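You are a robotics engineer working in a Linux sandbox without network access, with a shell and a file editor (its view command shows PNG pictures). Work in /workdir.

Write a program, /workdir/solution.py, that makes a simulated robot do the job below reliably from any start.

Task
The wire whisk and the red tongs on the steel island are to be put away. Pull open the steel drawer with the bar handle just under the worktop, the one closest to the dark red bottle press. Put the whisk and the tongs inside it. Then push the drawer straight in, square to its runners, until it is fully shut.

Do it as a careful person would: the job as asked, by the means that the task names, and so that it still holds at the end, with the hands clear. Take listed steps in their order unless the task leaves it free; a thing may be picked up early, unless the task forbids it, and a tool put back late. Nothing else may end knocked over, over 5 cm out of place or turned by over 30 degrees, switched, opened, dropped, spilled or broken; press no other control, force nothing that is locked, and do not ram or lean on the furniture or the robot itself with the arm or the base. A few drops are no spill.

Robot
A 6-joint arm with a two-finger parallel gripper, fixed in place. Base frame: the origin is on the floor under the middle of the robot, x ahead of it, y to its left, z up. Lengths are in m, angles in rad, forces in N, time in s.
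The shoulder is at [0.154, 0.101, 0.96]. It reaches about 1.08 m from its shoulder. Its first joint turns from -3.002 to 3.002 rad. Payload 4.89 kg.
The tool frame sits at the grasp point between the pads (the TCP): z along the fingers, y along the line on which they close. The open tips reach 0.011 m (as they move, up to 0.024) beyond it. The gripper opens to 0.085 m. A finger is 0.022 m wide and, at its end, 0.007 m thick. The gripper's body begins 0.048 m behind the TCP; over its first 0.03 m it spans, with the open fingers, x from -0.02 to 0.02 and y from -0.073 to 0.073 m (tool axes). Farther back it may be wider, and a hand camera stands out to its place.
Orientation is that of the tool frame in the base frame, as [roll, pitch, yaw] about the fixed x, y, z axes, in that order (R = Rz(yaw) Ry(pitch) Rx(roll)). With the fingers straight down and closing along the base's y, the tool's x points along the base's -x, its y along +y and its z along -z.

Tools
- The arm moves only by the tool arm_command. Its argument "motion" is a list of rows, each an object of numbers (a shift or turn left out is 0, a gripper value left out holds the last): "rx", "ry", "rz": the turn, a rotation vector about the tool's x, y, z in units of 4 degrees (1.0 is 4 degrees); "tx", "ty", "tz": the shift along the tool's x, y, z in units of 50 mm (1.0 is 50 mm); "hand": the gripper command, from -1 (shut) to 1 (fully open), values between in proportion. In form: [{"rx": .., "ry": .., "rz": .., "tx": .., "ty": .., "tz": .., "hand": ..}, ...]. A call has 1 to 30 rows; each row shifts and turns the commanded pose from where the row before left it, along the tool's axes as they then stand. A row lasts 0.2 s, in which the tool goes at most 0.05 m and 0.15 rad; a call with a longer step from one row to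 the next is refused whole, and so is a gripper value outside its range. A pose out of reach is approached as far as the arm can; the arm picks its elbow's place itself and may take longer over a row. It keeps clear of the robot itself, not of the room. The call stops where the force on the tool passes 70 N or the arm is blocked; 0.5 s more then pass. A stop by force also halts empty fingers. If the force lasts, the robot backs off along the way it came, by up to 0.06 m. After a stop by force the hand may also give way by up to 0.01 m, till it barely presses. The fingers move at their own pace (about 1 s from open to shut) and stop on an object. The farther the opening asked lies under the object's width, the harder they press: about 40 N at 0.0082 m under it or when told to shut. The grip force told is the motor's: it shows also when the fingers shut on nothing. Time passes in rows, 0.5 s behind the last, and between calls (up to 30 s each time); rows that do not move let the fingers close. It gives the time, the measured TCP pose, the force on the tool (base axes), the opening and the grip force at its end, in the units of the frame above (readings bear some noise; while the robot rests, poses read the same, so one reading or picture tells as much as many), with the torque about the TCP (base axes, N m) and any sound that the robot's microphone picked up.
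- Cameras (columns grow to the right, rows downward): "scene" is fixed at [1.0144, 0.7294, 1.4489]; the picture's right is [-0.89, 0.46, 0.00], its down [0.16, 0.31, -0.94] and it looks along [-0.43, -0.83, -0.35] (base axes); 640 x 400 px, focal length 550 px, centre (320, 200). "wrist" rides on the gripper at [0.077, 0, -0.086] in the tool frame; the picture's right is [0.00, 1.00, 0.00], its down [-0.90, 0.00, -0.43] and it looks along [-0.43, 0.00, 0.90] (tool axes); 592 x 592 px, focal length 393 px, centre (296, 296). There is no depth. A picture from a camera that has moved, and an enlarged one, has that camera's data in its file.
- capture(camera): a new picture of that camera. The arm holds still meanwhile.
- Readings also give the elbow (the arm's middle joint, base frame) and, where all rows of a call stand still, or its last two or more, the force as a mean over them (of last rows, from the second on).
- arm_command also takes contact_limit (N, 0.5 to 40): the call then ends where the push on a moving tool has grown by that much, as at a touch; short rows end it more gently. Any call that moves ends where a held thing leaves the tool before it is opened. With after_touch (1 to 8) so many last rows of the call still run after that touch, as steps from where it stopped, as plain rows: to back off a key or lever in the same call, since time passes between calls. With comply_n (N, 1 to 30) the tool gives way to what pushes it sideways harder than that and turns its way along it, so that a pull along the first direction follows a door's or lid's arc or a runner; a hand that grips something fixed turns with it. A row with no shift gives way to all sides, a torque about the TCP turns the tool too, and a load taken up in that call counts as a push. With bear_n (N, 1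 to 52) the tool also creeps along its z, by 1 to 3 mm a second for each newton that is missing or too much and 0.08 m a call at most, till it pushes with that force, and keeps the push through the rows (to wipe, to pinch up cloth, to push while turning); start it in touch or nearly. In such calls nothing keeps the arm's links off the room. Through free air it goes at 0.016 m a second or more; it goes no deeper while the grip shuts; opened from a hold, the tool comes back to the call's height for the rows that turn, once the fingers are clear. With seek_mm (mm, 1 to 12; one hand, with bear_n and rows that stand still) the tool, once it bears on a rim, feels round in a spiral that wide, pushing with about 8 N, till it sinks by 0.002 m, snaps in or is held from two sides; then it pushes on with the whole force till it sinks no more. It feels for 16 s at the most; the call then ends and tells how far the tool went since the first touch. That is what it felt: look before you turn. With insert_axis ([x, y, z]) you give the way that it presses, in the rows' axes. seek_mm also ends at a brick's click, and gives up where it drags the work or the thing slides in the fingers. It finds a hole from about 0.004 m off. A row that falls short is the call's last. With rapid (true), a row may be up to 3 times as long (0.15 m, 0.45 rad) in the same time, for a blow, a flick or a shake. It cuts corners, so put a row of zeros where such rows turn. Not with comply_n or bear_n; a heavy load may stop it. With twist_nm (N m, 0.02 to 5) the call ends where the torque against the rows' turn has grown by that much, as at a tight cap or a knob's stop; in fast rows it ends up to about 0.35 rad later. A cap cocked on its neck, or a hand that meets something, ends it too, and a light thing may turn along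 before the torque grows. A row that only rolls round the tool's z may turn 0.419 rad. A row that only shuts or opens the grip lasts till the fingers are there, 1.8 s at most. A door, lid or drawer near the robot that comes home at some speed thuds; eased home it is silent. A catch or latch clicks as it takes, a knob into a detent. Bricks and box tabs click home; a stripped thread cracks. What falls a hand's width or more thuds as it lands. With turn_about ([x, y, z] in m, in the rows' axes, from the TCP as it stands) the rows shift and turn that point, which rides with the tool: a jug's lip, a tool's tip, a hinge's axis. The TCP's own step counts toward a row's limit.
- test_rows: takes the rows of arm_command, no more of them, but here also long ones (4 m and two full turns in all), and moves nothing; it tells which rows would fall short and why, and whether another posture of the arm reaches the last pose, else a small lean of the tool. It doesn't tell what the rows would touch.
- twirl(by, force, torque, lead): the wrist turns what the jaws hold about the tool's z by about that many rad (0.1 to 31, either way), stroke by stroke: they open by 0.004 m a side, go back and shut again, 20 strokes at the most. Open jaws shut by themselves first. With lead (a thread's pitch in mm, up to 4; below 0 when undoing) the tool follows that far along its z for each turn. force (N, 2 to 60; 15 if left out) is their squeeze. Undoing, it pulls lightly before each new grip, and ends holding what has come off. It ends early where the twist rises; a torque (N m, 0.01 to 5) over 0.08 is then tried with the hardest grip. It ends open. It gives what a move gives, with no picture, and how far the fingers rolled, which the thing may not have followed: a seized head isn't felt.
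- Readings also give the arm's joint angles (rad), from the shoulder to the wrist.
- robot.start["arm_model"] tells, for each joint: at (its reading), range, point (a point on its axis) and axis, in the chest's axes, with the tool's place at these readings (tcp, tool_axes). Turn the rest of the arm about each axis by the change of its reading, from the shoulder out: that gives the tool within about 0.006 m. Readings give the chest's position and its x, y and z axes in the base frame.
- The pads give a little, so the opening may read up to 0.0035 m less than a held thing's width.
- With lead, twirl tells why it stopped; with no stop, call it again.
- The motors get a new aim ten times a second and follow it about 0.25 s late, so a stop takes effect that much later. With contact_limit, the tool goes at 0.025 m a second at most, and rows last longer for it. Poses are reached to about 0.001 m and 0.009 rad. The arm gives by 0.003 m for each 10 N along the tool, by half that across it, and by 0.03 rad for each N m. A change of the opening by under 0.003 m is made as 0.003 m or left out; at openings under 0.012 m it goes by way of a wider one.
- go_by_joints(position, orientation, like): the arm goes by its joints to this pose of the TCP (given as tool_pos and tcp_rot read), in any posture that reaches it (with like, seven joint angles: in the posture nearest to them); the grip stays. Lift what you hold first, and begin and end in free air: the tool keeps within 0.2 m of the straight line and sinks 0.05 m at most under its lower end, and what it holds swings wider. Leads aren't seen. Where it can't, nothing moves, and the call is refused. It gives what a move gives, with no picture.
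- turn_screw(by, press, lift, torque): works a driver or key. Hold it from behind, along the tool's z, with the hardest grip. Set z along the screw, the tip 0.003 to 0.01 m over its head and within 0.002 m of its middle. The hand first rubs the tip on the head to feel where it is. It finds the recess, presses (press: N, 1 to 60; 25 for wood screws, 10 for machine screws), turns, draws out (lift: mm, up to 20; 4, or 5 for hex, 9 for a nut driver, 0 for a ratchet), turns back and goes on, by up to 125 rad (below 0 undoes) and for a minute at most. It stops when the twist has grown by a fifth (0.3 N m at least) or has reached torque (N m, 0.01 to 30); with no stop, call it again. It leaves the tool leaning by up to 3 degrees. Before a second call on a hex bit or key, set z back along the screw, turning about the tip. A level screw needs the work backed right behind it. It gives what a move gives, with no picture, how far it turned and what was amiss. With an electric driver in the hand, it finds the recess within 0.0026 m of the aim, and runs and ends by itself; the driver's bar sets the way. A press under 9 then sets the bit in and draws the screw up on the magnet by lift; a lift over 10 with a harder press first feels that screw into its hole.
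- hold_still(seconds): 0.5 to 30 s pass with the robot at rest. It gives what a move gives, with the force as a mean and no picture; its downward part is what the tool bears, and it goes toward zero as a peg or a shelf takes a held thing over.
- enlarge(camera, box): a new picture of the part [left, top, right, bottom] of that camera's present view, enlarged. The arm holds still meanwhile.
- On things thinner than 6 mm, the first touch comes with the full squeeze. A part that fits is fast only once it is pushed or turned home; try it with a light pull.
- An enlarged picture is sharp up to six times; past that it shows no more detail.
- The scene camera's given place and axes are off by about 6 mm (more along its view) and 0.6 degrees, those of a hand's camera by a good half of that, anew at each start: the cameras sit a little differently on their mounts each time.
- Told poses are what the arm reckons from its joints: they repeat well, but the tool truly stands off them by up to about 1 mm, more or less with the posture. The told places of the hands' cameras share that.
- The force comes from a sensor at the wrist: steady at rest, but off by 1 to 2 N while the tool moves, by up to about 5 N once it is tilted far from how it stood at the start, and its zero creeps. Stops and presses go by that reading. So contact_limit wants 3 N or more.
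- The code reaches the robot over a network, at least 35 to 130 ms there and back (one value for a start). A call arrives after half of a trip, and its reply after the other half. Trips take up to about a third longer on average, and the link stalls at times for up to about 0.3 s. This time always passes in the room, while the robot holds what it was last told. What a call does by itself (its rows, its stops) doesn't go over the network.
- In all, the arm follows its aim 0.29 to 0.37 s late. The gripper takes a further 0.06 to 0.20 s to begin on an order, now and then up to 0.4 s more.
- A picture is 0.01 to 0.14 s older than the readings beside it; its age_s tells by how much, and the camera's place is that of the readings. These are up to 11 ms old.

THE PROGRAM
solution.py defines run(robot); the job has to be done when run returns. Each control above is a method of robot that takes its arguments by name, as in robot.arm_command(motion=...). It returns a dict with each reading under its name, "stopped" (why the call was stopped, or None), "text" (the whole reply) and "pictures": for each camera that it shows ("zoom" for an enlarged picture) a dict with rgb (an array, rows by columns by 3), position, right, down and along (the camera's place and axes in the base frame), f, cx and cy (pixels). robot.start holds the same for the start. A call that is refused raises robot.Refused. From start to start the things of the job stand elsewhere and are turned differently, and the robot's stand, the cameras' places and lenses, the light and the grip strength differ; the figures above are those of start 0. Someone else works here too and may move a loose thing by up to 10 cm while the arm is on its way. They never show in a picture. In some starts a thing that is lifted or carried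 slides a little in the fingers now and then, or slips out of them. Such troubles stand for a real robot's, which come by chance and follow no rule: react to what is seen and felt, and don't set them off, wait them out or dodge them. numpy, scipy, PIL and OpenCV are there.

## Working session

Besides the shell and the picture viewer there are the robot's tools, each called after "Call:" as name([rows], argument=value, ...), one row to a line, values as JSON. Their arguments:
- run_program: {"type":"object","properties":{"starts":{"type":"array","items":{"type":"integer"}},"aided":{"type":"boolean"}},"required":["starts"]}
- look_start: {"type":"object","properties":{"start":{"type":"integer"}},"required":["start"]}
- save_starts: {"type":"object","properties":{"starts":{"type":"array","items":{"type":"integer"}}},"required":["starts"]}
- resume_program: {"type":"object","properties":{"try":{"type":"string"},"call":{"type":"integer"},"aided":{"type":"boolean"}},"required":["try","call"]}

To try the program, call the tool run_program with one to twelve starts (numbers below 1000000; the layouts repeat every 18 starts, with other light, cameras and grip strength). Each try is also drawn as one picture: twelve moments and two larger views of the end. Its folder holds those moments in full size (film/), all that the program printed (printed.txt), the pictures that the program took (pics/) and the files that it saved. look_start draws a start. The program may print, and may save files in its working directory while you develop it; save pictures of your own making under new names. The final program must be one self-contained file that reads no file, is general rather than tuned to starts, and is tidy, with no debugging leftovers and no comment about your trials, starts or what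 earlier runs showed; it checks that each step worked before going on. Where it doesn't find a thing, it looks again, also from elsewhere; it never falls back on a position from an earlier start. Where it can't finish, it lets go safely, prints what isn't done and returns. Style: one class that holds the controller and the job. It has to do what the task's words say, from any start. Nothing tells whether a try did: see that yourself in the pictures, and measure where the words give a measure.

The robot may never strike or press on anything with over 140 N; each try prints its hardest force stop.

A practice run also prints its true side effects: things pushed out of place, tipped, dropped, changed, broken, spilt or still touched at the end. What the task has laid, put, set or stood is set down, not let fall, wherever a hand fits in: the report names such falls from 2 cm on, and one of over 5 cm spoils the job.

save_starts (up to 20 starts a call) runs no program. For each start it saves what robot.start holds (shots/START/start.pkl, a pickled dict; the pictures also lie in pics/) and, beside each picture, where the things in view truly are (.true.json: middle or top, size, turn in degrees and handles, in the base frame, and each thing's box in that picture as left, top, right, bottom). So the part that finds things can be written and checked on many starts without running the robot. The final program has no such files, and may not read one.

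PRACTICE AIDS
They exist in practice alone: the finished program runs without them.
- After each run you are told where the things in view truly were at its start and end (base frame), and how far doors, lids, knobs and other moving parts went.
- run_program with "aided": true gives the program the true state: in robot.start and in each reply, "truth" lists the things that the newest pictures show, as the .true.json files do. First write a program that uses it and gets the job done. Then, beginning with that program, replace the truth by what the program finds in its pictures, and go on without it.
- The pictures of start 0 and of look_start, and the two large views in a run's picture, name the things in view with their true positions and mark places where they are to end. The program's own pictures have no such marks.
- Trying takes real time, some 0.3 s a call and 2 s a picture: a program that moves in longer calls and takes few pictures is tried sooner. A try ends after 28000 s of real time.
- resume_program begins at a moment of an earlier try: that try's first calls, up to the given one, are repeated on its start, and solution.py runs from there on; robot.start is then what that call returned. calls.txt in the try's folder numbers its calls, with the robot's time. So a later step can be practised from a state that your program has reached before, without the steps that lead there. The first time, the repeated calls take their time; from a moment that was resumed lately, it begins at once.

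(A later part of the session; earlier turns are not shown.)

View /workdir/pics/scene_a.png

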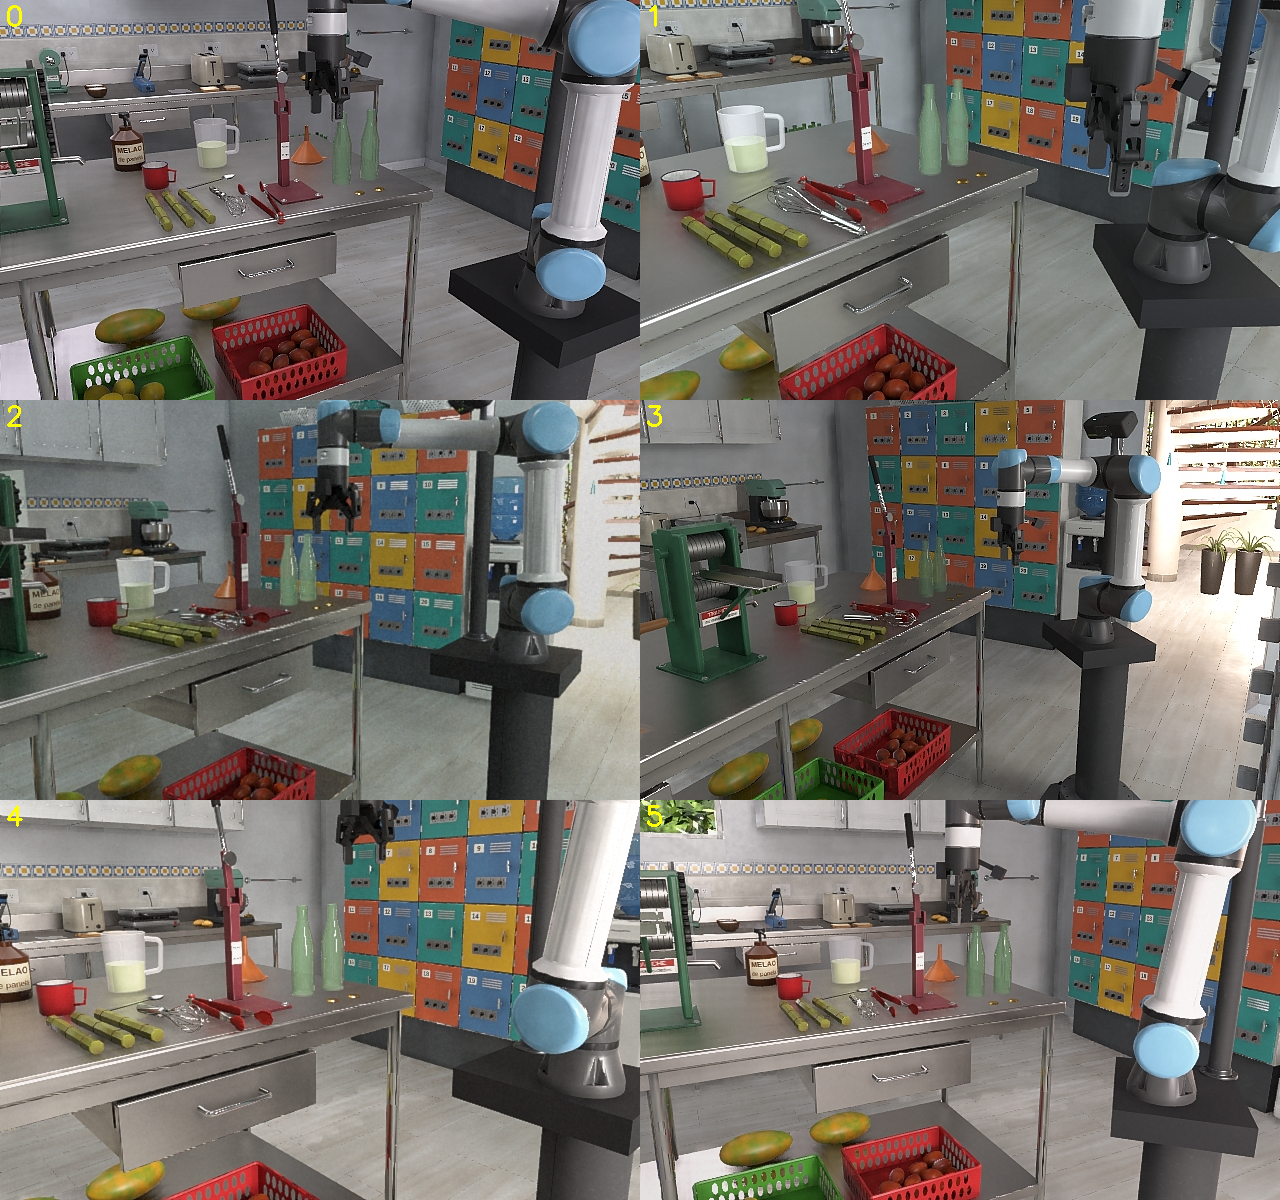

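View /workdir/pics/scene_b.png

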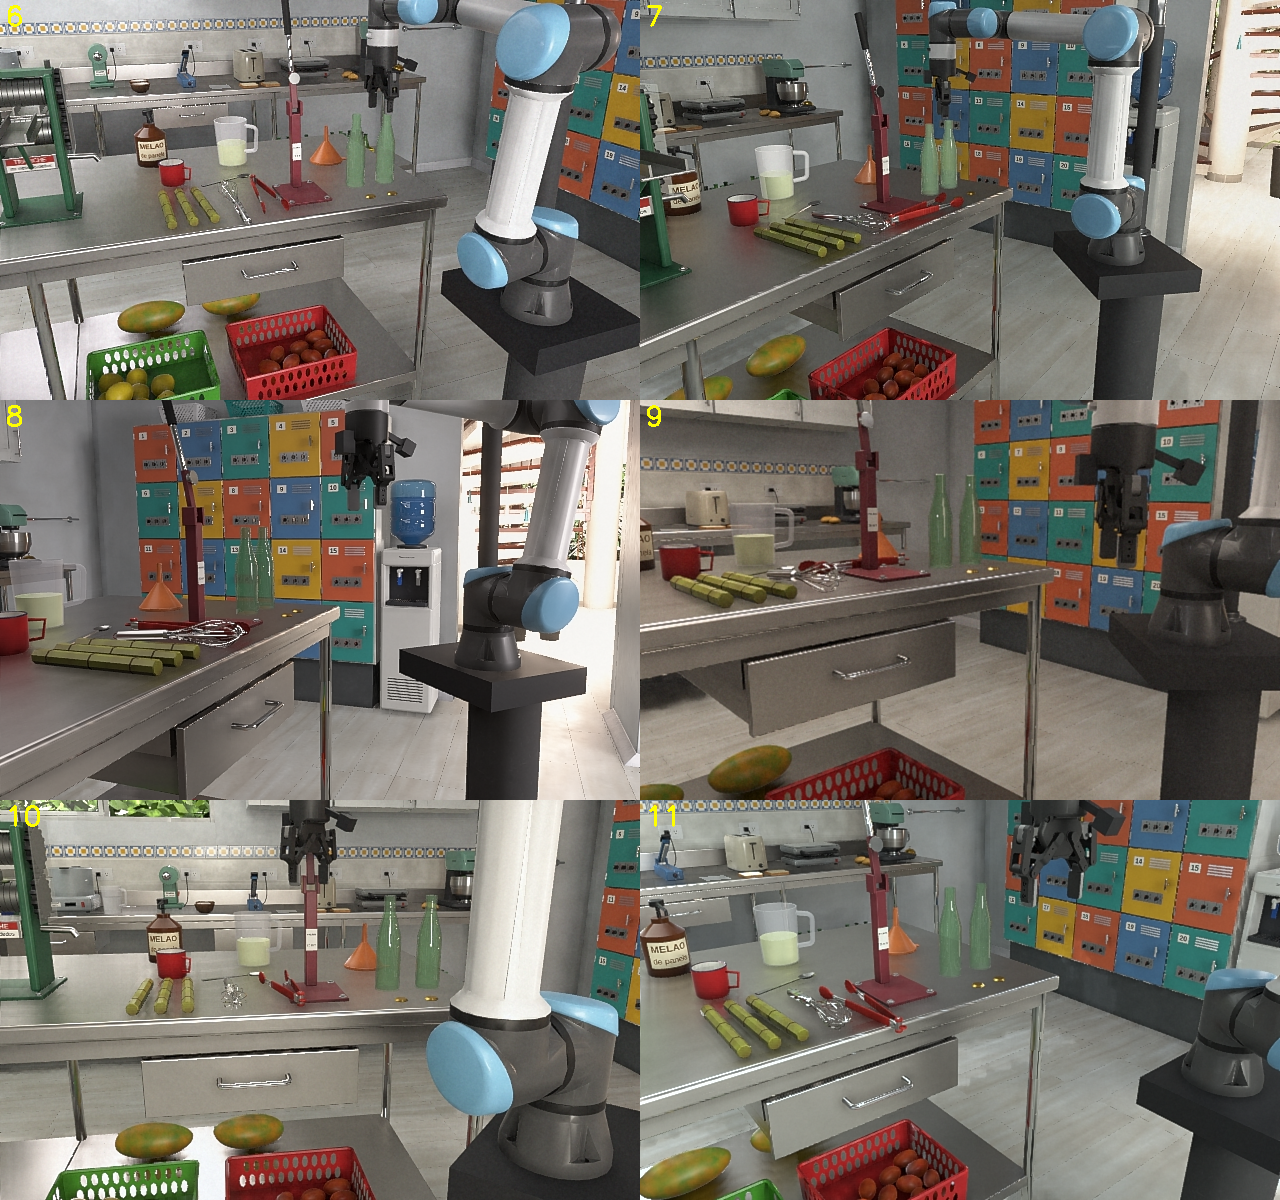

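View /workdir/pics/scene_c.png

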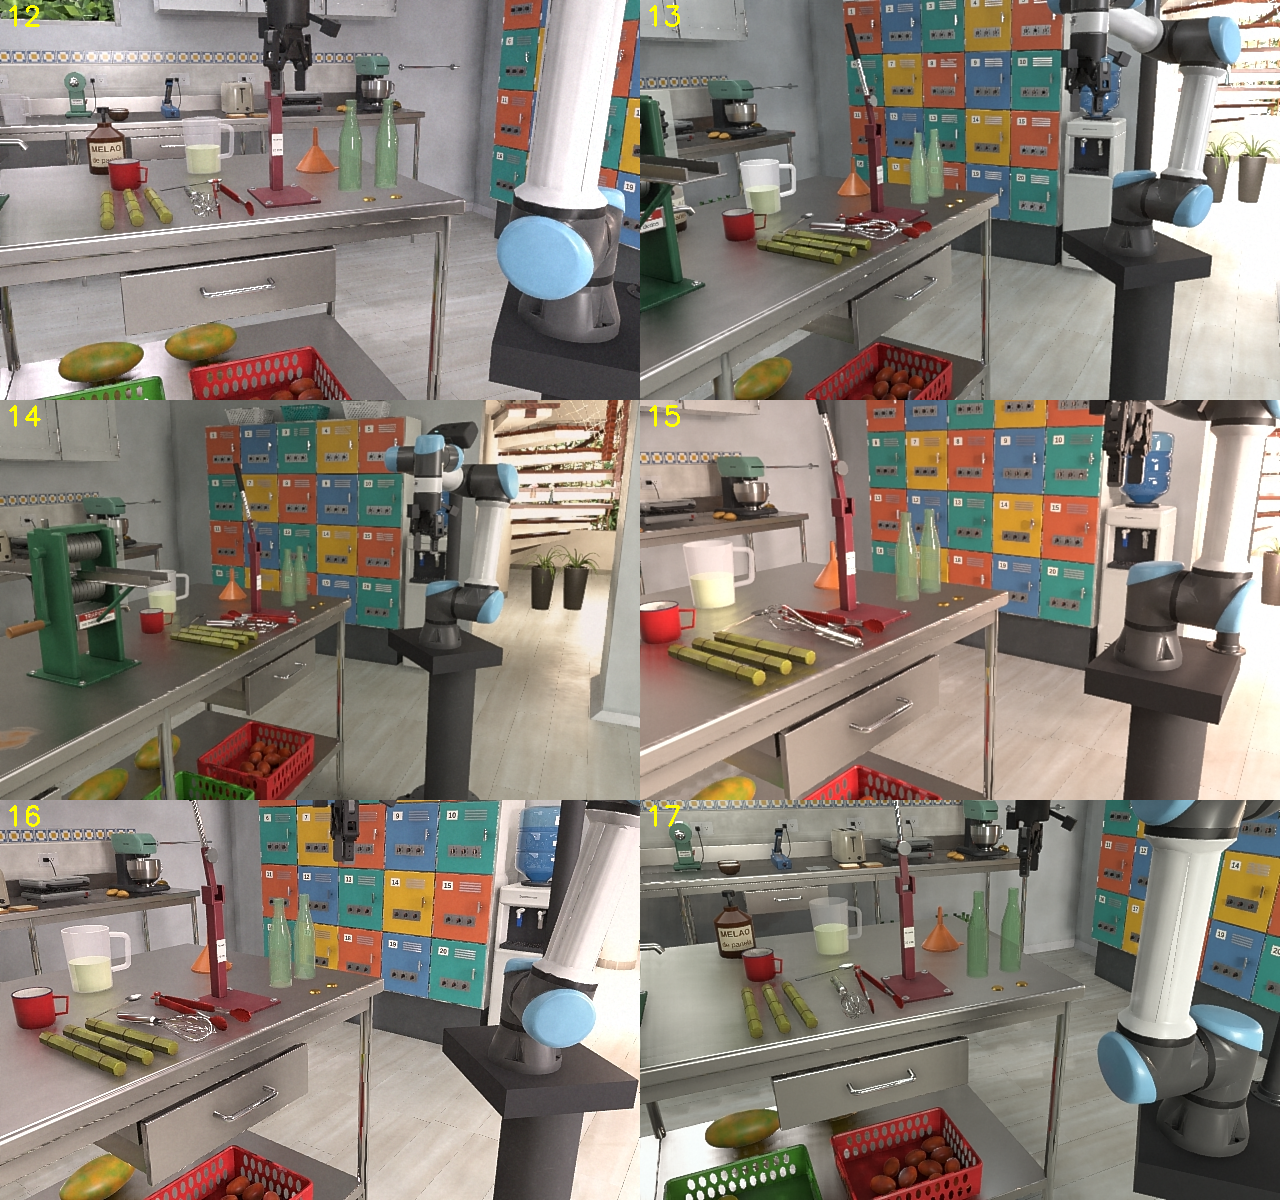

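View /workdir/pics/wrist_all.png

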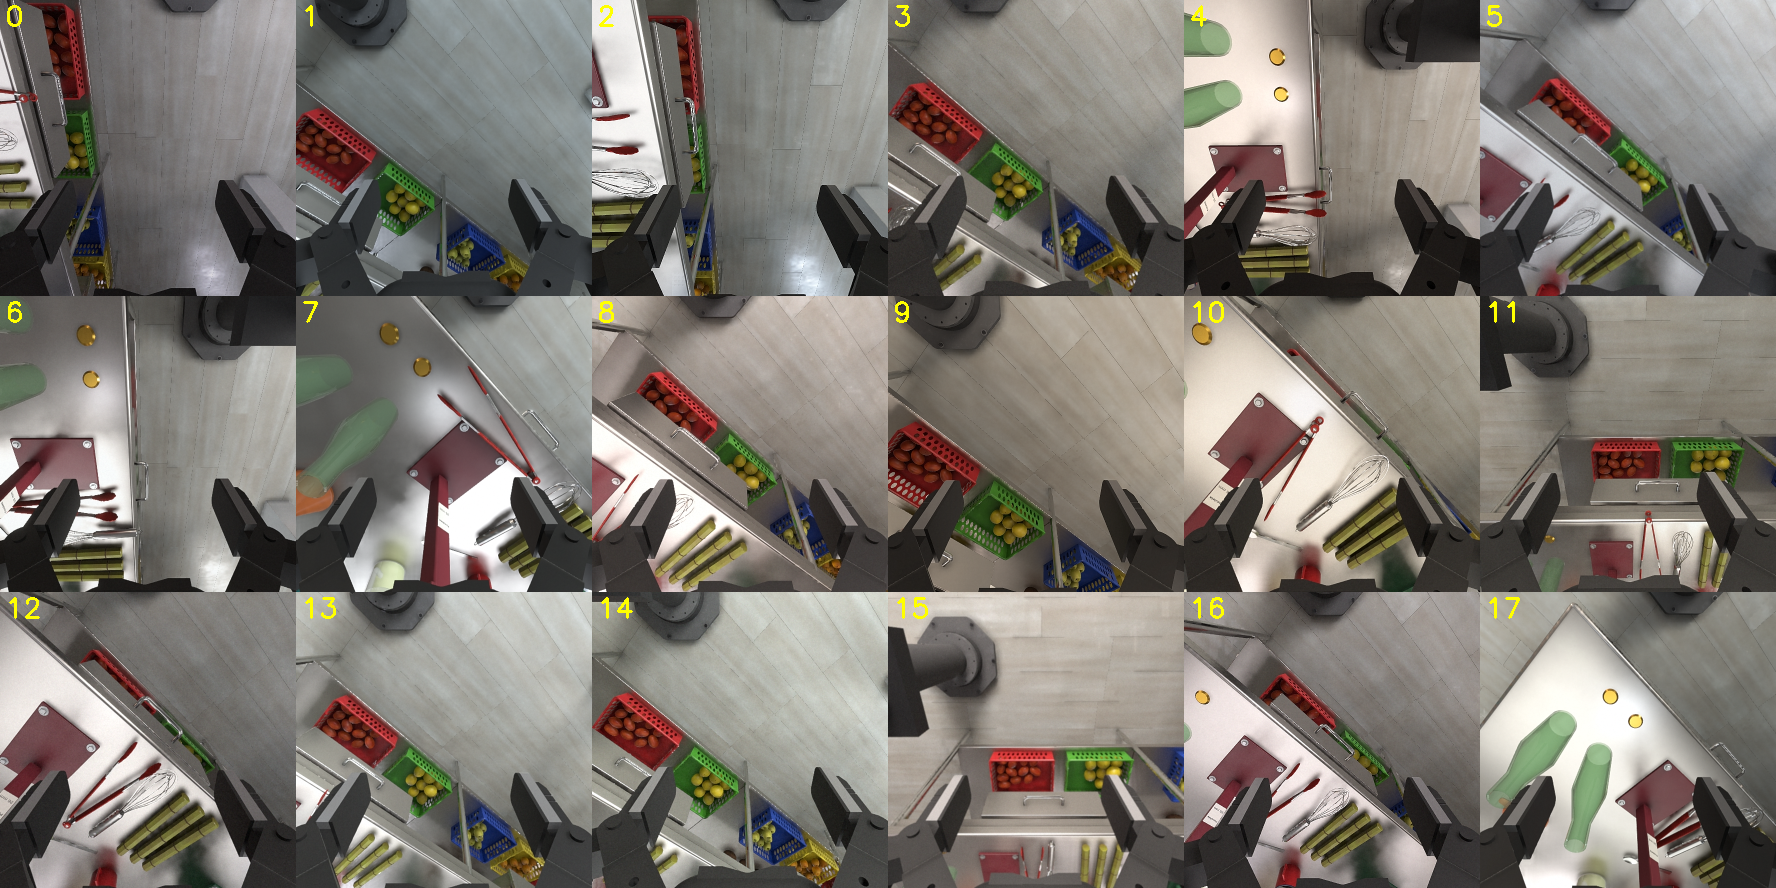

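```bash
cd /workdir; python3 -c "
import pickle,json,numpy as np
for s in range(18):
    d=pickle.load(open(f'shots/{s}/start.pkl','rb'))
    print(s,d['tool_pos'],d['tcp_rot'],d['joint angles'],d['chest position'],d['pictures']['scene']['position'],d['pictures']['scene']['along'],d['pictures']['scene']['f'],d['pictures']['wrist']['f'])
    t=json.load(open(f'shots/{s}/pics/000_scene.true.json'))
    for th in t['things']:
        print('    ',{k:v for k,v in th.items() if k not in('box','moves','now')})
"
```

```text
0 [0.5094, -0.2329, 1.2272] [3.141, 0.0, 3.141] [-0.747, 0.012, 0.0, 1.34, 1.354, 1.571, -0.747] [0.0, 0.0001, 0.96] [1.0144 0.7294 1.4489] [-0.4288 -0.8319 -0.3523] 549.5 392.7
     {'name': 'crown cap drawer', 'centre': [0.55, -0.648, 0.736], 'handles': [[0.55, -0.47, 0.765]], 'axis': [0.0, 1.0, 0.0], 'shut_open': [0.0, 0.32]}
     {'name': 'whisk', 'centre': [0.6, -0.65, 0.927], 'size': [0.289, 0.056, 0.053], 'yaw': 90.0, 'tilt': 0, 'foot_top_z': [0.9, 0.953], 'handles': [[0.602, -0.73, 0.914]]}
     {'name': 'tongs', 'centre': [0.523, -0.604, 0.912], 'size': [0.269, 0.045, 0.03], 'yaw': -92.0, 'tilt': 2, 'foot_top_z': [0.893, 0.932], 'handles': [[0.509, -0.572, 0.911]]}
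1 [0.3471, 0.4135, 1.1491] [-3.141, 0.0, 3.142] [0.695, -0.016, 0.0, 1.571, 1.555, 1.571, 0.695] [-0.0, 0.0, 0.96] [0.5376 1.0032 1.3473] [-0.0335 -0.9295 -0.3672] 549.5 392.7
     {'name': 'crown cap drawer', 'centre': [0.777, -0.07, 0.736], 'handles': [[0.651, 0.057, 0.765]], 'axis': [-0.71, 0.71, 0.0], 'shut_open': [0.0, 0.32]}
     {'name': 'whisk', 'centre': [0.793, -0.027, 0.927], 'size': [0.289, 0.056, 0.053], 'yaw': -38.0, 'tilt': 0, 'foot_top_z': [0.9, 0.953], 'handles': [[0.729, 0.021, 0.914]]}
     {'name': 'tongs', 'centre': [0.757, -0.127, 0.915], 'size': [0.269, 0.045, 0.03], 'yaw': 135.0, 'tilt': 0, 'foot_top_z': [0.9, 0.93], 'handles': [[0.79, -0.139, 0.915]]}
2 [0.46, -0.3485, 1.1534] [3.142, 0.0, -3.14] [-0.972, 0.051, 0.0, 1.492, 1.543, 1.571, -0.974] [0.0, -0.0001, 0.96] [1.5765 0.4132 1.2105] [-0.8008 -0.5765 -0.1625] 549.5 392.7
     {'name': 'crown cap drawer', 'centre': [0.55, -0.648, 0.736], 'handles': [[0.55, -0.47, 0.765]], 'axis': [0.0, 1.0, 0.0], 'shut_open': [0.0, 0.32]}
     {'name': 'whisk', 'centre': [0.59, -0.652, 0.927], 'size': [0.289, 0.056, 0.053], 'yaw': 81.0, 'tilt': 0, 'foot_top_z': [0.9, 0.953], 'handles': [[0.58, -0.731, 0.914]]}
     {'name': 'tongs', 'centre': [0.496, -0.675, 0.915], 'size': [0.269, 0.045, 0.03], 'yaw': 90.0, 'tilt': 0, 'foot_top_z': [0.9, 0.93], 'handles': [[0.51, -0.707, 0.915]]}
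     {'name': 'capper lever', 'centre': [0.4, -0.745, 1.298], 'handles': [[0.4, -0.77, 1.392]], 'axis': [1.0, 0.0, 0.0], 'pivot': [0.4, -0.715, 1.153], 'shut_open': [100.0, -4.0]}
     {'name': 'glass juice bottle', 'centre': [0.22, -0.68, 1.01], 'size': [0.058, 0.058, 0.22], 'yaw': -180.0, 'tilt': 0, 'foot_top_z': [0.9, 1.12]}
3 [0.4942, 0.2888, 1.164] [3.141, 0.002, -3.141] [0.326, 0.028, 0.0, 1.489, 1.518, 1.571, 0.326] [0.0, 0.0001, 0.96] [1.0244 1.6984 1.4624] [-0.2523 -0.9309 -0.2642] 549.5 392.7
     {'name': 'crown cap drawer', 'centre': [0.812, -0.105, 0.736], 'handles': [[0.686, 0.021, 0.765]], 'axis': [-0.71, 0.71, 0.0], 'shut_open': [0.0, 0.32]}
     {'name': 'whisk', 'centre': [0.825, -0.057, 0.927], 'size': [0.289, 0.056, 0.053], 'yaw': 143.0, 'tilt': 0, 'foot_top_z': [0.9, 0.953], 'handles': [[0.89, -0.104, 0.914]]}
     {'name': 'tongs', 'centre': [0.792, -0.162, 0.915], 'size': [0.269, 0.045, 0.03], 'yaw': 135.0, 'tilt': 0, 'foot_top_z': [0.9, 0.93], 'handles': [[0.825, -0.175, 0.915]]}
4 [0.2264, -0.4167, 1.2246] [3.141, 0.0, 3.142] [-1.494, -0.129, 0.0, 1.48, 1.353, 1.571, -1.494] [-0.0001, 0.0, 0.9599] [1.0833 0.407  1.1886] [-0.652  -0.7255 -0.2204] 549.5 392.7
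     {'name': 'crown cap drawer', 'centre': [0.55, -0.598, 0.736], 'handles': [[0.55, -0.42, 0.765]], 'axis': [0.0, 1.0, 0.0], 'shut_open': [0.0, 0.32]}
     {'name': 'whisk', 'centre': [0.6, -0.6, 0.927], 'size': [0.289, 0.056, 0.053], 'yaw': 90.0, 'tilt': 0, 'foot_top_z': [0.9, 0.953], 'handles': [[0.602, -0.68, 0.914]]}
     {'name': 'tongs', 'centre': [0.484, -0.564, 0.915], 'size': [0.269, 0.045, 0.03], 'yaw': 90.0, 'tilt': 0, 'foot_top_z': [0.9, 0.93], 'handles': [[0.498, -0.596, 0.915]]}
     {'name': 'glass juice bottle', 'centre': [0.22, -0.63, 1.01], 'size': [0.058, 0.058, 0.22], 'yaw': -180.0, 'tilt': 0, 'foot_top_z': [0.9, 1.12]}
     {'name': 'capper lever', 'centre': [0.4, -0.695, 1.298], 'handles': [[0.4, -0.72, 1.392]], 'axis': [1.0, 0.0, 0.0], 'pivot': [0.4, -0.665, 1.153], 'shut_open': [100.0, -4.0]}
     {'name': 'glass juice bottle', 'centre': [0.12, -0.63, 1.01], 'size': [0.058, 0.058, 0.22], 'yaw': -180.0, 'tilt': 0, 'foot_top_z': [0.9, 1.12]}
     {'name': 'crown cap', 'centre': [0.22, -0.52, 0.902], 'size': [0.031, 0.031, 0.005], 'yaw': 90.0, 'tilt': 0, 'foot_top_z': [0.9, 0.905]}
     {'name': 'crown cap', 'centre': [0.15, -0.52, 0.902], 'size': [0.031, 0.031, 0.005], 'yaw': 90.0, 'tilt': 0, 'foot_top_z': [0.9, 0.905]}
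5 [0.5155, 0.0953, 1.1879] [3.142, 0.0, -3.142] [-0.086, -0.103, 0.0, 1.553, 1.45, 1.571, -0.086] [0.0002, -0.0001, 0.9601] [0.1712 1.2587 1.3062] [ 0.2836 -0.9271 -0.245 ] 549.5 392.7
     {'name': 'crown cap drawer', 'centre': [0.812, -0.105, 0.736], 'handles': [[0.686, 0.021, 0.765]], 'axis': [-0.71, 0.71, 0.0], 'shut_open': [0.0, 0.32]}
     {'name': 'whisk', 'centre': [0.851, -0.076, 0.927], 'size': [0.289, 0.056, 0.053], 'yaw': 127.0, 'tilt': 0, 'foot_top_z': [0.9, 0.953], 'handles': [[0.902, -0.139, 0.914]]}
     {'name': 'tongs', 'centre': [0.792, -0.162, 0.915], 'size': [0.269, 0.045, 0.03], 'yaw': 135.0, 'tilt': 0, 'foot_top_z': [0.9, 0.93], 'handles': [[0.825, -0.175, 0.915]]}
6 [0.2519, -0.4188, 1.1851] [3.142, 0.0, -3.14] [-1.436, -0.115, 0.0, 1.571, 1.456, 1.571, -1.436] [-0.0, 0.0, 0.96] [0.8848 0.8142 1.4684] [-0.3337 -0.8659 -0.3726] 549.5 392.7
     {'name': 'crown cap drawer', 'centre': [0.55, -0.598, 0.736], 'handles': [[0.55, -0.42, 0.765]], 'axis': [0.0, 1.0, 0.0], 'shut_open': [0.0, 0.32]}
     {'name': 'whisk', 'centre': [0.605, -0.576, 0.927], 'size': [0.289, 0.056, 0.053], 'yaw': -90.0, 'tilt': 0, 'foot_top_z': [0.9, 0.953], 'handles': [[0.603, -0.496, 0.914]]}
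     {'name': 'tongs', 'centre': [0.496, -0.625, 0.915], 'size': [0.269, 0.045, 0.03], 'yaw': 90.0, 'tilt': 0, 'foot_top_z': [0.9, 0.93], 'handles': [[0.51, -0.657, 0.915]]}
     {'name': 'glass juice bottle', 'centre': [0.22, -0.63, 1.01], 'size': [0.058, 0.058, 0.22], 'yaw': -180.0, 'tilt': 0, 'foot_top_z': [0.9, 1.12]}
     {'name': 'crown cap', 'centre': [0.22, -0.52, 0.902], 'size': [0.031, 0.031, 0.005], 'yaw': 90.0, 'tilt': 0, 'foot_top_z': [0.9, 0.905]}
     {'name': 'crown cap', 'centre': [0.15, -0.52, 0.902], 'size': [0.031, 0.031, 0.005], 'yaw': 90.0, 'tilt': 0, 'foot_top_z': [0.9, 0.905]}
     {'name': 'glass juice bottle', 'centre': [0.12, -0.63, 1.01], 'size': [0.058, 0.058, 0.22], 'yaw': -180.0, 'tilt': 0, 'foot_top_z': [0.9, 1.12]}
     {'name': 'capper lever', 'centre': [0.4, -0.695, 1.298], 'handles': [[0.4, -0.72, 1.392]], 'axis': [1.0, 0.0, 0.0], 'pivot': [0.4, -0.665, 1.153], 'shut_open': [100.0, -4.0]}
7 [0.5038, -0.246, 1.169] [-3.142, 0.0, -3.141] [-0.773, -0.005, 0.0, 1.508, 1.504, 1.571, -0.773] [0.0, 0.0001, 0.96] [0.7211 1.3266 1.3651] [-0.1679 -0.946  -0.2772] 549.5 392.7
     {'name': 'crown cap drawer', 'centre': [0.741, -0.105, 0.736], 'handles': [[0.615, 0.021, 0.765]], 'axis': [-0.71, 0.71, 0.0], 'shut_open': [0.0, 0.32]}
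     {'name': 'whisk', 'centre': [0.778, -0.071, 0.927], 'size': [0.289, 0.056, 0.053], 'yaw': 135.0, 'tilt': 0, 'foot_top_z': [0.9, 0.953], 'handles': [[0.836, -0.126, 0.914]]}
     {'name': 'tongs', 'centre': [0.582, -0.155, 0.917], 'size': [0.269, 0.045, 0.03], 'yaw': -139.0, 'tilt': 3, 'foot_top_z': [0.9, 0.933], 'handles': [[0.597, -0.123, 0.916]]}
     {'name': 'glass juice bottle', 'centre': [0.53, -0.361, 1.01], 'size': [0.058, 0.058, 0.22], 'yaw': -135.0, 'tilt': 0, 'foot_top_z': [0.9, 1.12]}
     {'name': 'capper lever', 'centre': [0.704, -0.28, 1.298], 'handles': [[0.722, -0.297, 1.392]], 'axis': [0.71, 0.71, 0.0], 'pivot': [0.682, -0.258, 1.153], 'shut_open': [100.0, -4.0]}
     {'name': 'glass juice bottle', 'centre': [0.46, -0.431, 1.01], 'size': [0.058, 0.058, 0.22], 'yaw': -135.0, 'tilt': 0, 'foot_top_z': [0.9, 1.12]}
     {'name': 'crown cap', 'centre': [0.453, -0.283, 0.902], 'size': [0.031, 0.031, 0.005], 'yaw': 135.0, 'tilt': 0, 'foot_top_z': [0.9, 0.905]}
     {'name': 'crown cap', 'centre': [0.403, -0.332, 0.902], 'size': [0.031, 0.031, 0.005], 'yaw': 135.0, 'tilt': 0, 'foot_top_z': [0.9, 0.905]}
     {'name': 'funnel', 'centre': [0.707, -0.566, 0.962], 'size': [0.135, 0.115, 0.125], 'yaw': -135.0, 'tilt': 0, 'foot_top_z': [0.9, 1.025]}
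8 [0.4643, 0.1288, 1.1615] [3.141, 0.0, -3.141] [-0.014, -0.209, 0.0, 1.71, 1.501, 1.571, -0.014] [-0.0001, 0.0001, 0.9599] [0.9613 0.979  1.13  ] [-0.427  -0.8942 -0.1344] 549.5 392.7
     {'name': 'crown cap drawer', 'centre': [0.741, -0.105, 0.736], 'handles': [[0.615, 0.021, 0.765]], 'axis': [-0.71, 0.71, 0.0], 'shut_open': [0.0, 0.32]}
     {'name': 'whisk', 'centre': [0.762, -0.069, 0.927], 'size': [0.289, 0.056, 0.053], 'yaw': 137.0, 'tilt': 0, 'foot_top_z': [0.9, 0.953], 'handles': [[0.822, -0.123, 0.914]]}
     {'name': 'tongs', 'centre': [0.722, -0.162, 0.915], 'size': [0.269, 0.045, 0.03], 'yaw': 135.0, 'tilt': 0, 'foot_top_z': [0.9, 0.93], 'handles': [[0.754, -0.175, 0.915]]}
9 [0.3058, 0.3835, 1.0018] [3.142, 0.0, -3.14] [0.702, -0.073, 0.0, 2.009, 1.936, 1.571, 0.702] [0.0, 0.0, 0.9601] [0.4793 1.0582 1.0703] [ 0.0172 -0.9813 -0.1915] 549.5 392.7
     {'name': 'crown cap drawer', 'centre': [0.777, 0.001, 0.736], 'handles': [[0.651, 0.127, 0.765]], 'axis': [-0.71, 0.71, 0.0], 'shut_open': [0.0, 0.32]}
     {'name': 'whisk', 'centre': [0.813, 0.035, 0.927], 'size': [0.289, 0.056, 0.053], 'yaw': 135.0, 'tilt': 0, 'foot_top_z': [0.9, 0.953], 'handles': [[0.871, -0.02, 0.914]]}
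     {'name': 'tongs', 'centre': [0.742, -0.182, 0.917], 'size': [0.269, 0.045, 0.03], 'yaw': 45.0, 'tilt': 3, 'foot_top_z': [0.9, 0.934], 'handles': [[0.73, -0.215, 0.916]]}
10 [0.5545, -0.0825, 1.1655] [3.142, 0.0, 3.141] [-0.436, -0.019, 0.0, 1.532, 1.513, 1.571, -0.436] [0.0, 0.0, 0.96] [-0.0677  0.7612  1.1996] [ 0.5627 -0.7897 -0.2443] 542.1 392.7
     {'name': 'crown cap drawer', 'centre': [0.741, -0.105, 0.736], 'handles': [[0.615, 0.021, 0.765]], 'axis': [-0.71, 0.71, 0.0], 'shut_open': [0.0, 0.32]}
     {'name': 'whisk', 'centre': [0.764, -0.073, 0.927], 'size': [0.289, 0.056, 0.053], 'yaw': 138.0, 'tilt': 0, 'foot_top_z': [0.9, 0.953], 'handles': [[0.825, -0.125, 0.914]]}
     {'name': 'tongs', 'centre': [0.71, -0.173, 0.916], 'size': [0.269, 0.045, 0.03], 'yaw': -36.0, 'tilt': 1, 'foot_top_z': [0.9, 0.933], 'handles': [[0.676, -0.166, 0.917]]}
     {'name': 'capper lever', 'centre': [0.704, -0.28, 1.298], 'handles': [[0.722, -0.297, 1.392]], 'axis': [0.71, 0.71, 0.0], 'pivot': [0.682, -0.258, 1.153], 'shut_open': [100.0, -4.0]}
     {'name': 'glass juice bottle', 'centre': [0.53, -0.361, 1.01], 'size': [0.058, 0.058, 0.22], 'yaw': -135.0, 'tilt': 0, 'foot_top_z': [0.9, 1.12]}
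     {'name': 'crown cap', 'centre': [0.453, -0.283, 0.902], 'size': [0.031, 0.031, 0.005], 'yaw': 135.0, 'tilt': 0, 'foot_top_z': [0.9, 0.905]}
     {'name': 'sugar cane length', 'centre': [0.845, -0.017, 0.912], 'size': [0.026, 0.24, 0.026], 'yaw': -131.0, 'tilt': 23, 'foot_top_z': [0.895, 0.929]}
     {'name': 'crown cap', 'centre': [0.403, -0.332, 0.902], 'size': [0.031, 0.031, 0.005], 'yaw': 135.0, 'tilt': 0, 'foot_top_z': [0.9, 0.905]}
     {'name': 'glass juice bottle', 'centre': [0.46, -0.431, 1.01], 'size': [0.058, 0.058, 0.22], 'yaw': -135.0, 'tilt': 0, 'foot_top_z': [0.9, 1.12]}
     {'name': 'sugar cane length', 'centre': [0.88, 0.018, 0.912], 'size': [0.026, 0.24, 0.026], 'yaw': -133.0, 'tilt': 23, 'foot_top_z': [0.895, 0.929]}
11 [0.1462, 0.4519, 1.2103] [-3.14, 0.0, -3.14] [1.087, -0.106, 0.0, 1.497, 1.389, 1.573, 1.086] [0.0002, 0.0002, 0.9601] [-0.3565  1.017   1.3491] [ 0.7206 -0.5824 -0.3762] 534.5 392.7
     {'name': 'crown cap drawer', 'centre': [0.648, 0.55, 0.736], 'handles': [[0.47, 0.55, 0.765]], 'axis': [-1.0, 0.0, 0.0], 'shut_open': [0.0, 0.32]}
     {'name': 'whisk', 'centre': [0.65, 0.6, 0.927], 'size': [0.289, 0.056, 0.053], 'yaw': 180.0, 'tilt': 0, 'foot_top_z': [0.9, 0.953], 'handles': [[0.73, 0.602, 0.914]]}
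     {'name': 'tongs', 'centre': [0.603, 0.527, 0.912], 'size': [0.269, 0.045, 0.03], 'yaw': 4.0, 'tilt': 2, 'foot_top_z': [0.893, 0.932], 'handles': [[0.572, 0.511, 0.911]]}
12 [0.5607, 0.0081, 1.167] [-3.142, 0.002, -3.142] [-0.255, -0.021, 0.0, 1.531, 1.51, 1.571, -0.255] [-0.0002, -0.0, 0.9602] [0.1111 0.8913 1.2064] [ 0.3919 -0.8852 -0.2506] 539.6 392.7
     {'name': 'crown cap drawer', 'centre': [0.777, -0.07, 0.736], 'handles': [[0.651, 0.057, 0.765]], 'axis': [-0.71, 0.71, 0.0], 'shut_open': [0.0, 0.32]}
     {'name': 'whisk', 'centre': [0.813, -0.035, 0.927], 'size': [0.289, 0.056, 0.053], 'yaw': 135.0, 'tilt': 0, 'foot_top_z': [0.9, 0.953], 'handles': [[0.871, -0.091, 0.914]]}
     {'name': 'tongs', 'centre': [0.76, -0.091, 0.915], 'size': [0.269, 0.045, 0.03], 'yaw': 134.0, 'tilt': 0, 'foot_top_z': [0.9, 0.93], 'handles': [[0.793, -0.104, 0.915]]}
     {'name': 'capper lever', 'centre': [0.739, -0.244, 1.298], 'handles': [[0.757, -0.262, 1.392]], 'axis': [0.71, 0.71, 0.0], 'pivot': [0.718, -0.223, 1.153], 'shut_open': [100.0, -4.0]}
     {'name': 'crown cap', 'centre': [0.488, -0.247, 0.902], 'size': [0.031, 0.031, 0.005], 'yaw': 135.0, 'tilt': 0, 'foot_top_z': [0.9, 0.905]}
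     {'name': 'glass juice bottle', 'centre': [0.566, -0.325, 1.01], 'size': [0.058, 0.058, 0.22], 'yaw': -135.0, 'tilt': 0, 'foot_top_z': [0.9, 1.12]}
     {'name': 'sugar cane length', 'centre': [0.88, 0.018, 0.912], 'size': [0.026, 0.24, 0.026], 'yaw': -131.0, 'tilt': 23, 'foot_top_z': [0.895, 0.929]}
     {'name': 'crown cap', 'centre': [0.438, -0.297, 0.902], 'size': [0.031, 0.031, 0.005], 'yaw': 135.0, 'tilt': 0, 'foot_top_z': [0.9, 0.905]}
     {'name': 'sugar cane length', 'centre': [0.916, 0.053, 0.912], 'size': [0.026, 0.24, 0.026], 'yaw': -133.0, 'tilt': 23, 'foot_top_z': [0.895, 0.929]}
     {'name': 'glass juice bottle', 'centre': [0.495, -0.396, 1.01], 'size': [0.058, 0.058, 0.22], 'yaw': -135.0, 'tilt': 0, 'foot_top_z': [0.9, 1.12]}
13 [0.3836, 0.2754, 1.2333] [3.142, 0.0, -3.142] [0.384, -0.182, 0.0, 1.501, 1.319, 1.571, 0.384] [-0.0001, 0.0001, 0.9601] [0.9848 1.3208 1.3214] [-0.2938 -0.9258 -0.238 ] 549.5 392.7
     {'name': 'crown cap drawer', 'centre': [0.812, -0.105, 0.736], 'handles': [[0.686, 0.021, 0.765]], 'axis': [-0.71, 0.71, 0.0], 'shut_open': [0.0, 0.32]}
     {'name': 'whisk', 'centre': [0.849, -0.071, 0.927], 'size': [0.289, 0.056, 0.053], 'yaw': 135.0, 'tilt': 0, 'foot_top_z': [0.9, 0.953], 'handles': [[0.907, -0.126, 0.914]]}
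     {'name': 'tongs', 'centre': [0.759, -0.101, 0.915], 'size': [0.269, 0.045, 0.03], 'yaw': 138.0, 'tilt': 0, 'foot_top_z': [0.9, 0.93], 'handles': [[0.793, -0.111, 0.915]]}
14 [0.3296, 0.3354, 1.203] [3.142, 0.002, -3.142] [0.578, -0.183, 0.0, 1.583, 1.401, 1.571, 0.578] [0.0003, -0.0, 0.9601] [1.1065 1.6784 1.3953] [-0.3306 -0.9164 -0.2258] 549.5 392.7
     {'name': 'crown cap drawer', 'centre': [0.741, -0.105, 0.736], 'handles': [[0.615, 0.021, 0.765]], 'axis': [-0.71, 0.71, 0.0], 'shut_open': [0.0, 0.32]}
     {'name': 'whisk', 'centre': [0.778, -0.071, 0.927], 'size': [0.289, 0.056, 0.053], 'yaw': 135.0, 'tilt': 0, 'foot_top_z': [0.9, 0.953], 'handles': [[0.836, -0.126, 0.914]]}
     {'name': 'tongs', 'centre': [0.705, -0.128, 0.915], 'size': [0.269, 0.045, 0.03], 'yaw': -34.0, 'tilt': 0, 'foot_top_z': [0.9, 0.93], 'handles': [[0.671, -0.122, 0.915]]}
15 [0.005, 0.4741, 1.2286] [-3.142, 0.0, 3.14] [1.401, -0.058, 0.0, 1.405, 1.349, 1.571, 1.401] [0.0, 0.0, 0.9599] [-0.2145  1.2521  1.2588] [ 0.5151 -0.8143 -0.2676] 549.5 392.7
     {'name': 'crown cap drawer', 'centre': [0.599, 0.5, 0.736], 'handles': [[0.42, 0.5, 0.765]], 'axis': [-1.0, 0.0, 0.0], 'shut_open': [0.0, 0.32]}
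     {'name': 'whisk', 'centre': [0.609, 0.519, 0.927], 'size': [0.289, 0.056, 0.053], 'yaw': -2.0, 'tilt': 0, 'foot_top_z': [0.9, 0.953], 'handles': [[0.529, 0.519, 0.914]]}
     {'name': 'tongs', 'centre': [0.625, 0.445, 0.915], 'size': [0.269, 0.045, 0.03], 'yaw': 180.0, 'tilt': 0, 'foot_top_z': [0.9, 0.93], 'handles': [[0.657, 0.46, 0.915]]}
16 [0.4728, 0.0366, 1.2375] [3.141, 0.0, -3.141] [-0.241, -0.204, 0.0, 1.508, 1.304, 1.571, -0.241] [0.0, -0.0001, 0.96] [0.658  1.0293 1.2924] [-0.1338 -0.9427 -0.3055] 549.5 392.7
     {'name': 'crown cap drawer', 'centre': [0.777, -0.07, 0.736], 'handles': [[0.651, 0.057, 0.765]], 'axis': [-0.71, 0.71, 0.0], 'shut_open': [0.0, 0.32]}
     {'name': 'whisk', 'centre': [0.823, -0.024, 0.927], 'size': [0.289, 0.056, 0.053], 'yaw': 137.0, 'tilt': 0, 'foot_top_z': [0.9, 0.953], 'handles': [[0.883, -0.077, 0.914]]}
     {'name': 'tongs', 'centre': [0.757, -0.127, 0.915], 'size': [0.269, 0.045, 0.03], 'yaw': 135.0, 'tilt': 0, 'foot_top_z': [0.9, 0.93], 'handles': [[0.79, -0.139, 0.915]]}
     {'name': 'capper lever', 'centre': [0.739, -0.244, 1.298], 'handles': [[0.757, -0.262, 1.392]], 'axis': [0.71, 0.71, 0.0], 'pivot': [0.718, -0.223, 1.153], 'shut_open': [100.0, -4.0]}
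     {'name': 'crown cap', 'centre': [0.488, -0.247, 0.902], 'size': [0.031, 0.031, 0.005], 'yaw': 135.0, 'tilt': 0, 'foot_top_z': [0.9, 0.905]}
17 [0.4648, -0.3013, 1.1934] [3.142, 0.0, -3.141] [-0.909, -0.005, 0.0, 1.449, 1.443, 1.571, -0.909] [0.0001, 0.0001, 0.96] [0.211  0.8596 1.3721] [ 0.3156 -0.8607 -0.3995] 515.7 392.7
     {'name': 'crown cap drawer', 'centre': [0.812, -0.105, 0.736], 'handles': [[0.686, 0.021, 0.765]], 'axis': [-0.71, 0.71, 0.0], 'shut_open': [0.0, 0.32]}
     {'name': 'whisk', 'centre': [0.832, -0.083, 0.927], 'size': [0.289, 0.056, 0.053], 'yaw': 133.0, 'tilt': 0, 'foot_top_z': [0.9, 0.953], 'handles': [[0.888, -0.14, 0.914]]}
     {'name': 'tongs', 'centre': [0.792, -0.162, 0.915], 'size': [0.269, 0.045, 0.03], 'yaw': 135.0, 'tilt': 0, 'foot_top_z': [0.9, 0.93], 'handles': [[0.825, -0.175, 0.915]]}
     {'name': 'glass juice bottle', 'centre': [0.53, -0.431, 1.01], 'size': [0.058, 0.058, 0.22], 'yaw': -135.0, 'tilt': 0, 'foot_top_z': [0.9, 1.12]}
     {'name': 'glass juice bottle', 'centre': [0.601, -0.361, 1.01], 'size': [0.058, 0.058, 0.22], 'yaw': -135.0, 'tilt': 0, 'foot_top_z': [0.9, 1.12]}
     {'name': 'crown cap', 'centre': [0.474, -0.332, 0.902], 'size': [0.031, 0.031, 0.005], 'yaw': 135.0, 'tilt': 0, 'foot_top_z': [0.9, 0.905]}
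     {'name': 'crown cap', 'centre': [0.523, -0.283, 0.902], 'size': [0.031, 0.031, 0.005], 'yaw': 135.0, 'tilt': 0, 'foot_top_z': [0.9, 0.905]}
     {'name': 'capper lever', 'centre': [0.775, -0.28, 1.298], 'handles': [[0.792, -0.297, 1.392]], 'axis': [0.71, 0.71, 0.0], 'pivot': [0.753, -0.258, 1.153], 'shut_open': [100.0, -4.0]}
```

```bash
mkdir -p /workdir/dev; cd /workdir; cat > dev/base.py <<'EOF'
import numpy as np, pickle
from scipy.spatial.transform import Rotation as Rot
UP=np.array([0,0,1.])
def unit(v): 
    v=np.asarray(v,float); return v/np.linalg.norm(v)
class Base:
    def __init__(s,robot):
        s.robot=robot; s.last=robot.start; s.hand=1.0; s.log=[]
    @property
    def p(s): return np.array(s.last['tool_pos'])
    @property
    def R(s): return Rot.from_euler('xyz',s.last['tcp_rot']).as_matrix()
    def rows(s,p,R,step=0.04,turn=0.12,p0=None,R0=None):
        p0=s.p if p0 is None else p0; R0=s.R if R0 is None else R0
        rv=Rot.from_matrix(R0.T@R).as_rotvec()
        n=max(1,int(np.ceil(max(np.linalg.norm(p-p0)/step,np.linalg.norm(rv)/turn))))
        out=[]
        for i in range(n):
            Ri=R0@Rot.from_rotvec(rv*i/n).as_matrix()
            t=Ri.T@(p-p0)/n/0.05; r=np.degrees(rv/n)/4
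            out.append(dict(tx=t[0],ty=t[1],tz=t[2],rx=r[0],ry=r[1],rz=r[2]))
        return [{k:float(v) for k,v in r.items()} for r in out]
    def move(s,p,R=None,step=0.04,turn=0.12,hand=None,**kw):
        R=s.R if R is None else R
        rows=s.rows(np.asarray(p,float),R,step,turn)
        if hand is not None: rows[0]['hand']=hand
        for i in range(0,len(rows),30):
            s.last=s.robot.arm_command(motion=rows[i:i+30],**kw)
            if s.last['stopped']: break
        print('move',np.round(p,4),'->',s.last['tool_pos'],'rot err',round(np.linalg.norm(Rot.from_matrix(s.R.T@R).as_rotvec()),4),s.last['stopped'],s.last['force'],s.last['joint angles'],list(s.last.get('pictures',{})))
        return s.last
    def grip(s,w):
        s.last=s.robot.arm_command(motion=[dict(hand=float(np.clip(2*w/0.085-1,-1,1)))])
        print('grip',w,s.last['gripper_width'],s.last['grasp_force'],s.last['force'],s.last['stopped'])
    def shot(s,name,cam='wrist',box=None):
        r=s.robot.capture(camera=cam) if box is None else s.robot.enlarge(camera=cam,box=box)
        pic=r['pictures'][cam if box is None else 'zoom']
        pickle.dump(dict(pic=pic,truth=r.get('truth'),p=s.p,R=s.R),open(name+'.pkl','wb'))
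        return pic
    def cam_pose(s,eye,target,right):
        """tool pose that puts the wrist camera at eye looking at target"""
        along=unit(np.asarray(target)-eye); right=unit(right-along*(right@along)); down=np.cross(along,right)
        C=np.column_stack([right,down,along])
        Ct=np.column_stack([[0,1,0],[-0.9026,0,-0.4305],[-0.4305,0,0.9026]])
        R=Rot.from_matrix(C@Ct.T).as_matrix()
        return eye-R@np.array([0.077,0,-0.086]),R
EOF
cat > dev/e1.py <<'EOF'
def run(robot):
    b=Base(robot)
    print(robot.start.keys()); print(robot.start['truth'])
    tr=robot.start['truth']
    if isinstance(tr,dict): tr=tr['things']
    d=[t for t in tr if 'drawer' in t['name']][0]
    H=np.array(d['handles'][0]); n=unit(d['axis']); u=np.cross(n,UP)
    P=lambda a,o,z: np.array([*(H+a*u+o*n)[:2],z])
    b.shot('scene_z',cam='scene',box=[140,160,380,310])
    # from the front, obliquely
    p,R=b.cam_pose(P(0,0.25,1.25),P(0,-0.1,0.88),n); 
    b.move(p,R); print(b.last['text']); b.shot('v1')
    p,R=b.cam_pose(P(0.05,-0.12,1.3),P(0.05,-0.12,0.9),n); 
    b.move(p,R); b.shot('v2')
    b.shot('v2z',box=[100,100,400,400])
    p,R=b.cam_pose(P(0.0,0.1,1.2),P(0.0,0.0,0.8),n); 
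    b.move(p,R); b.shot('v3')
    p,R=b.cam_pose(P(-0.08,0.25,1.0),P(0.0,0.0,0.78),n); 
    b.move(p,R); b.shot('v4')
    p,R=b.cam_pose(P(-0.08,0.3,0.86),P(0.0,0.0,0.78),UP); 
    b.move(p,R); b.shot('v5')
    b.shot('s5',cam='scene')
EOF
cat dev/base.py dev/e1.py > solution.py
```

```text
(no output)
```

Call:
run_program(starts=[0], aided=true)

```text
start 0: the program ran to its end; ended at 14 s after 13 calls; force stops 0; side effects: none; picture: runs/002_start0/film.png
truly, at the start (base frame, m): crown cap drawer middle [0.55, -0.648, 0.736], slid to 0.0 (shut 0.0, open 0.32); whisk middle [0.6, -0.65, 0.927], turned 90.0 degrees; tongs middle [0.523, -0.604, 0.912], turned -92.0 degrees
truly, at the end (base frame, m): crown cap drawer middle [0.55, -0.648, 0.736], slid to 0.0 (shut 0.0, open 0.32); whisk middle [0.6, -0.65, 0.927], turned 90.0 degrees; tongs middle [0.523, -0.604, 0.912], turned -92.0 degrees; crown cap middle [0.22, -0.57, 0.902], turned 90.0 degrees; sugar cane length middle [0.685, -0.659, 0.912], turned -176.0 degrees; crown cap middle [0.15, -0.57, 0.902], turned 90.0 degrees
truly, parts that move: crown cap drawer slides from 0 (shut) to 320 (open) mm: 0 at the start, 0 to 0 on the way, 0 at the end; capper lever turns from 100 (shut) to -4 (open) degrees: 100 at the start, 100 to 100 on the way, 100 at the end
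dict_keys(['stopped', 'text', 'time', 'tool_pos', 'tcp_rot', 'force', 'ft_torque', 'gripper_width', 'grasp_force', 'joint angles', 'elbow', 'chest position', 'chest axes', 'truth', 'pictures', 'arm_model'])
[{'name': 'crown cap drawer', 'centre': [0.55, -0.648, 0.736], 'handles': [[0.55, -0.47, 0.765]], 'moves': 'slides', 'axis': [0.0, 1.0, 0.0], 'now': 0.0, 'shut_open': [0.0, 0.32]}, {'name': 'whisk', 'centre': [0.6, -0.65, 0.927], 'size': [0.289, 0.056, 0.053], 'yaw': 90.0, 'tilt': 0, 'foot_top_z': [0.9, 0.953], 'handles': [[0.602, -0.73, 0.914]]}, {'name': 'tongs', 'centre': [0.523, -0.604, 0.912], 'size': [0.269, 0.045, 0.03], 'yaw': -92.0, 'tilt': 2, 'foot_top_z': [0.893, 0.932], 'handles': [[0.509, -0.572, 0.911]]}]
move [ 0.5825 -0.2961  1.1695] -> [0.5832, -0.296, 1.17] rot err 0.0028 None [-0.4, 1.1, -0.7] [-0.438, 0.335, 0.0, 1.271, 1.417, 2.409, -0.176] []
time: 2.4
tool_pos: [0.5832, -0.296, 1.17]
tcp_rot: [-2.335, -0.317, 2.827]
force: [-0.4, 1.1, -0.7]
ft_torque: [-0.15, -0.04, 0.06]
gripper_width: 0.0853
grasp_force: 0.0
joint angles: [-0.438, 0.335, 0.0, 1.271, 1.417, 2.409, -0.176]
elbow: [0.189, -0.053, 1.361]
joints allow a turn about the tool's z of: [3.142, -2.793]
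chest position: [0.0001, 0.0001, 0.96]
chest axes: [[1.0, 0.0, -0.0001], [0.0, 1.0, 0.0], [0.0001, 0.0, 1.0]]
move [ 0.6325 -0.59    1.1892] -> [0.6146, -0.4919, 1.1824] rot err 0.2582 None [0.1, 0.4, -0.9] [-0.754, 0.927, 0.0, 0.12, 0.874, 2.053, -0.658] []
move [ 0.5825 -0.3969  1.0925] -> [0.5829, -0.3962, 1.0928] rot err 0.0053 None [0.0, 0.1, -0.7] [-0.689, 0.527, 0.0, 1.045, 1.351, 2.028, -0.583] []
move [ 0.5264 -0.3009  0.9399] -> [0.5269, -0.3019, 0.9397] rot err 0.0056 None [-0.6, 1.1, -0.3] [-0.525, 0.319, 0.0, 2.007, 2.543, 2.3, -0.271] []
move [ 0.4663 -0.282   0.8324] -> [0.4759, -0.2855, 0.851] rot err 0.4691 None [-1.7, 0.4, -0.2] [-0.963, 0.843, 0.0, 2.566, 4.527, 1.384, 1.216] []
```

```bash
cd /workdir; ls -R runs/002_start0 | head -60; cat runs/002_start0/calls.txt
```

```text
runs/002_start0:
calls.txt
film
film.png
pics
printed.txt
s5.pkl
scene_z.pkl
solution.py
v1.pkl
v2.pkl
v2z.pkl
v3.pkl
v4.pkl
v5.pkl

runs/002_start0/film:
00_0s.png
01_0s.png
02_7s.png
03_7s.png
04_7s.png
05_13s.png
06_13s.png
07_14s.png
08_14s.png
09_14s.png
10_14s.png
11_14s.png

runs/002_start0/pics:
000_scene.json
000_scene.png
000_wrist.json
000_wrist.png
001_zoom.json
001_zoom.png
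003_wrist.json
003_wrist.png
005_wrist.json
005_wrist.png
006_zoom.json
006_zoom.png
009_wrist.json
009_wrist.png
011_wrist.json
011_wrist.png
014_wrist.json
014_wrist.png
015_scene.json
015_scene.png
1 0.1 s enlarge
2 2.4 s arm_command
3 2.5 s capture
4 4.8 s arm_command
5 4.9 s capture
6 5.0 s enlarge
7 6.6 s arm_command
8 6.7 s capture
9 8.7 s arm_command
10 8.8 s capture
11 13.5 s arm_command
12 13.6 s capture
13 13.7 s capture
```

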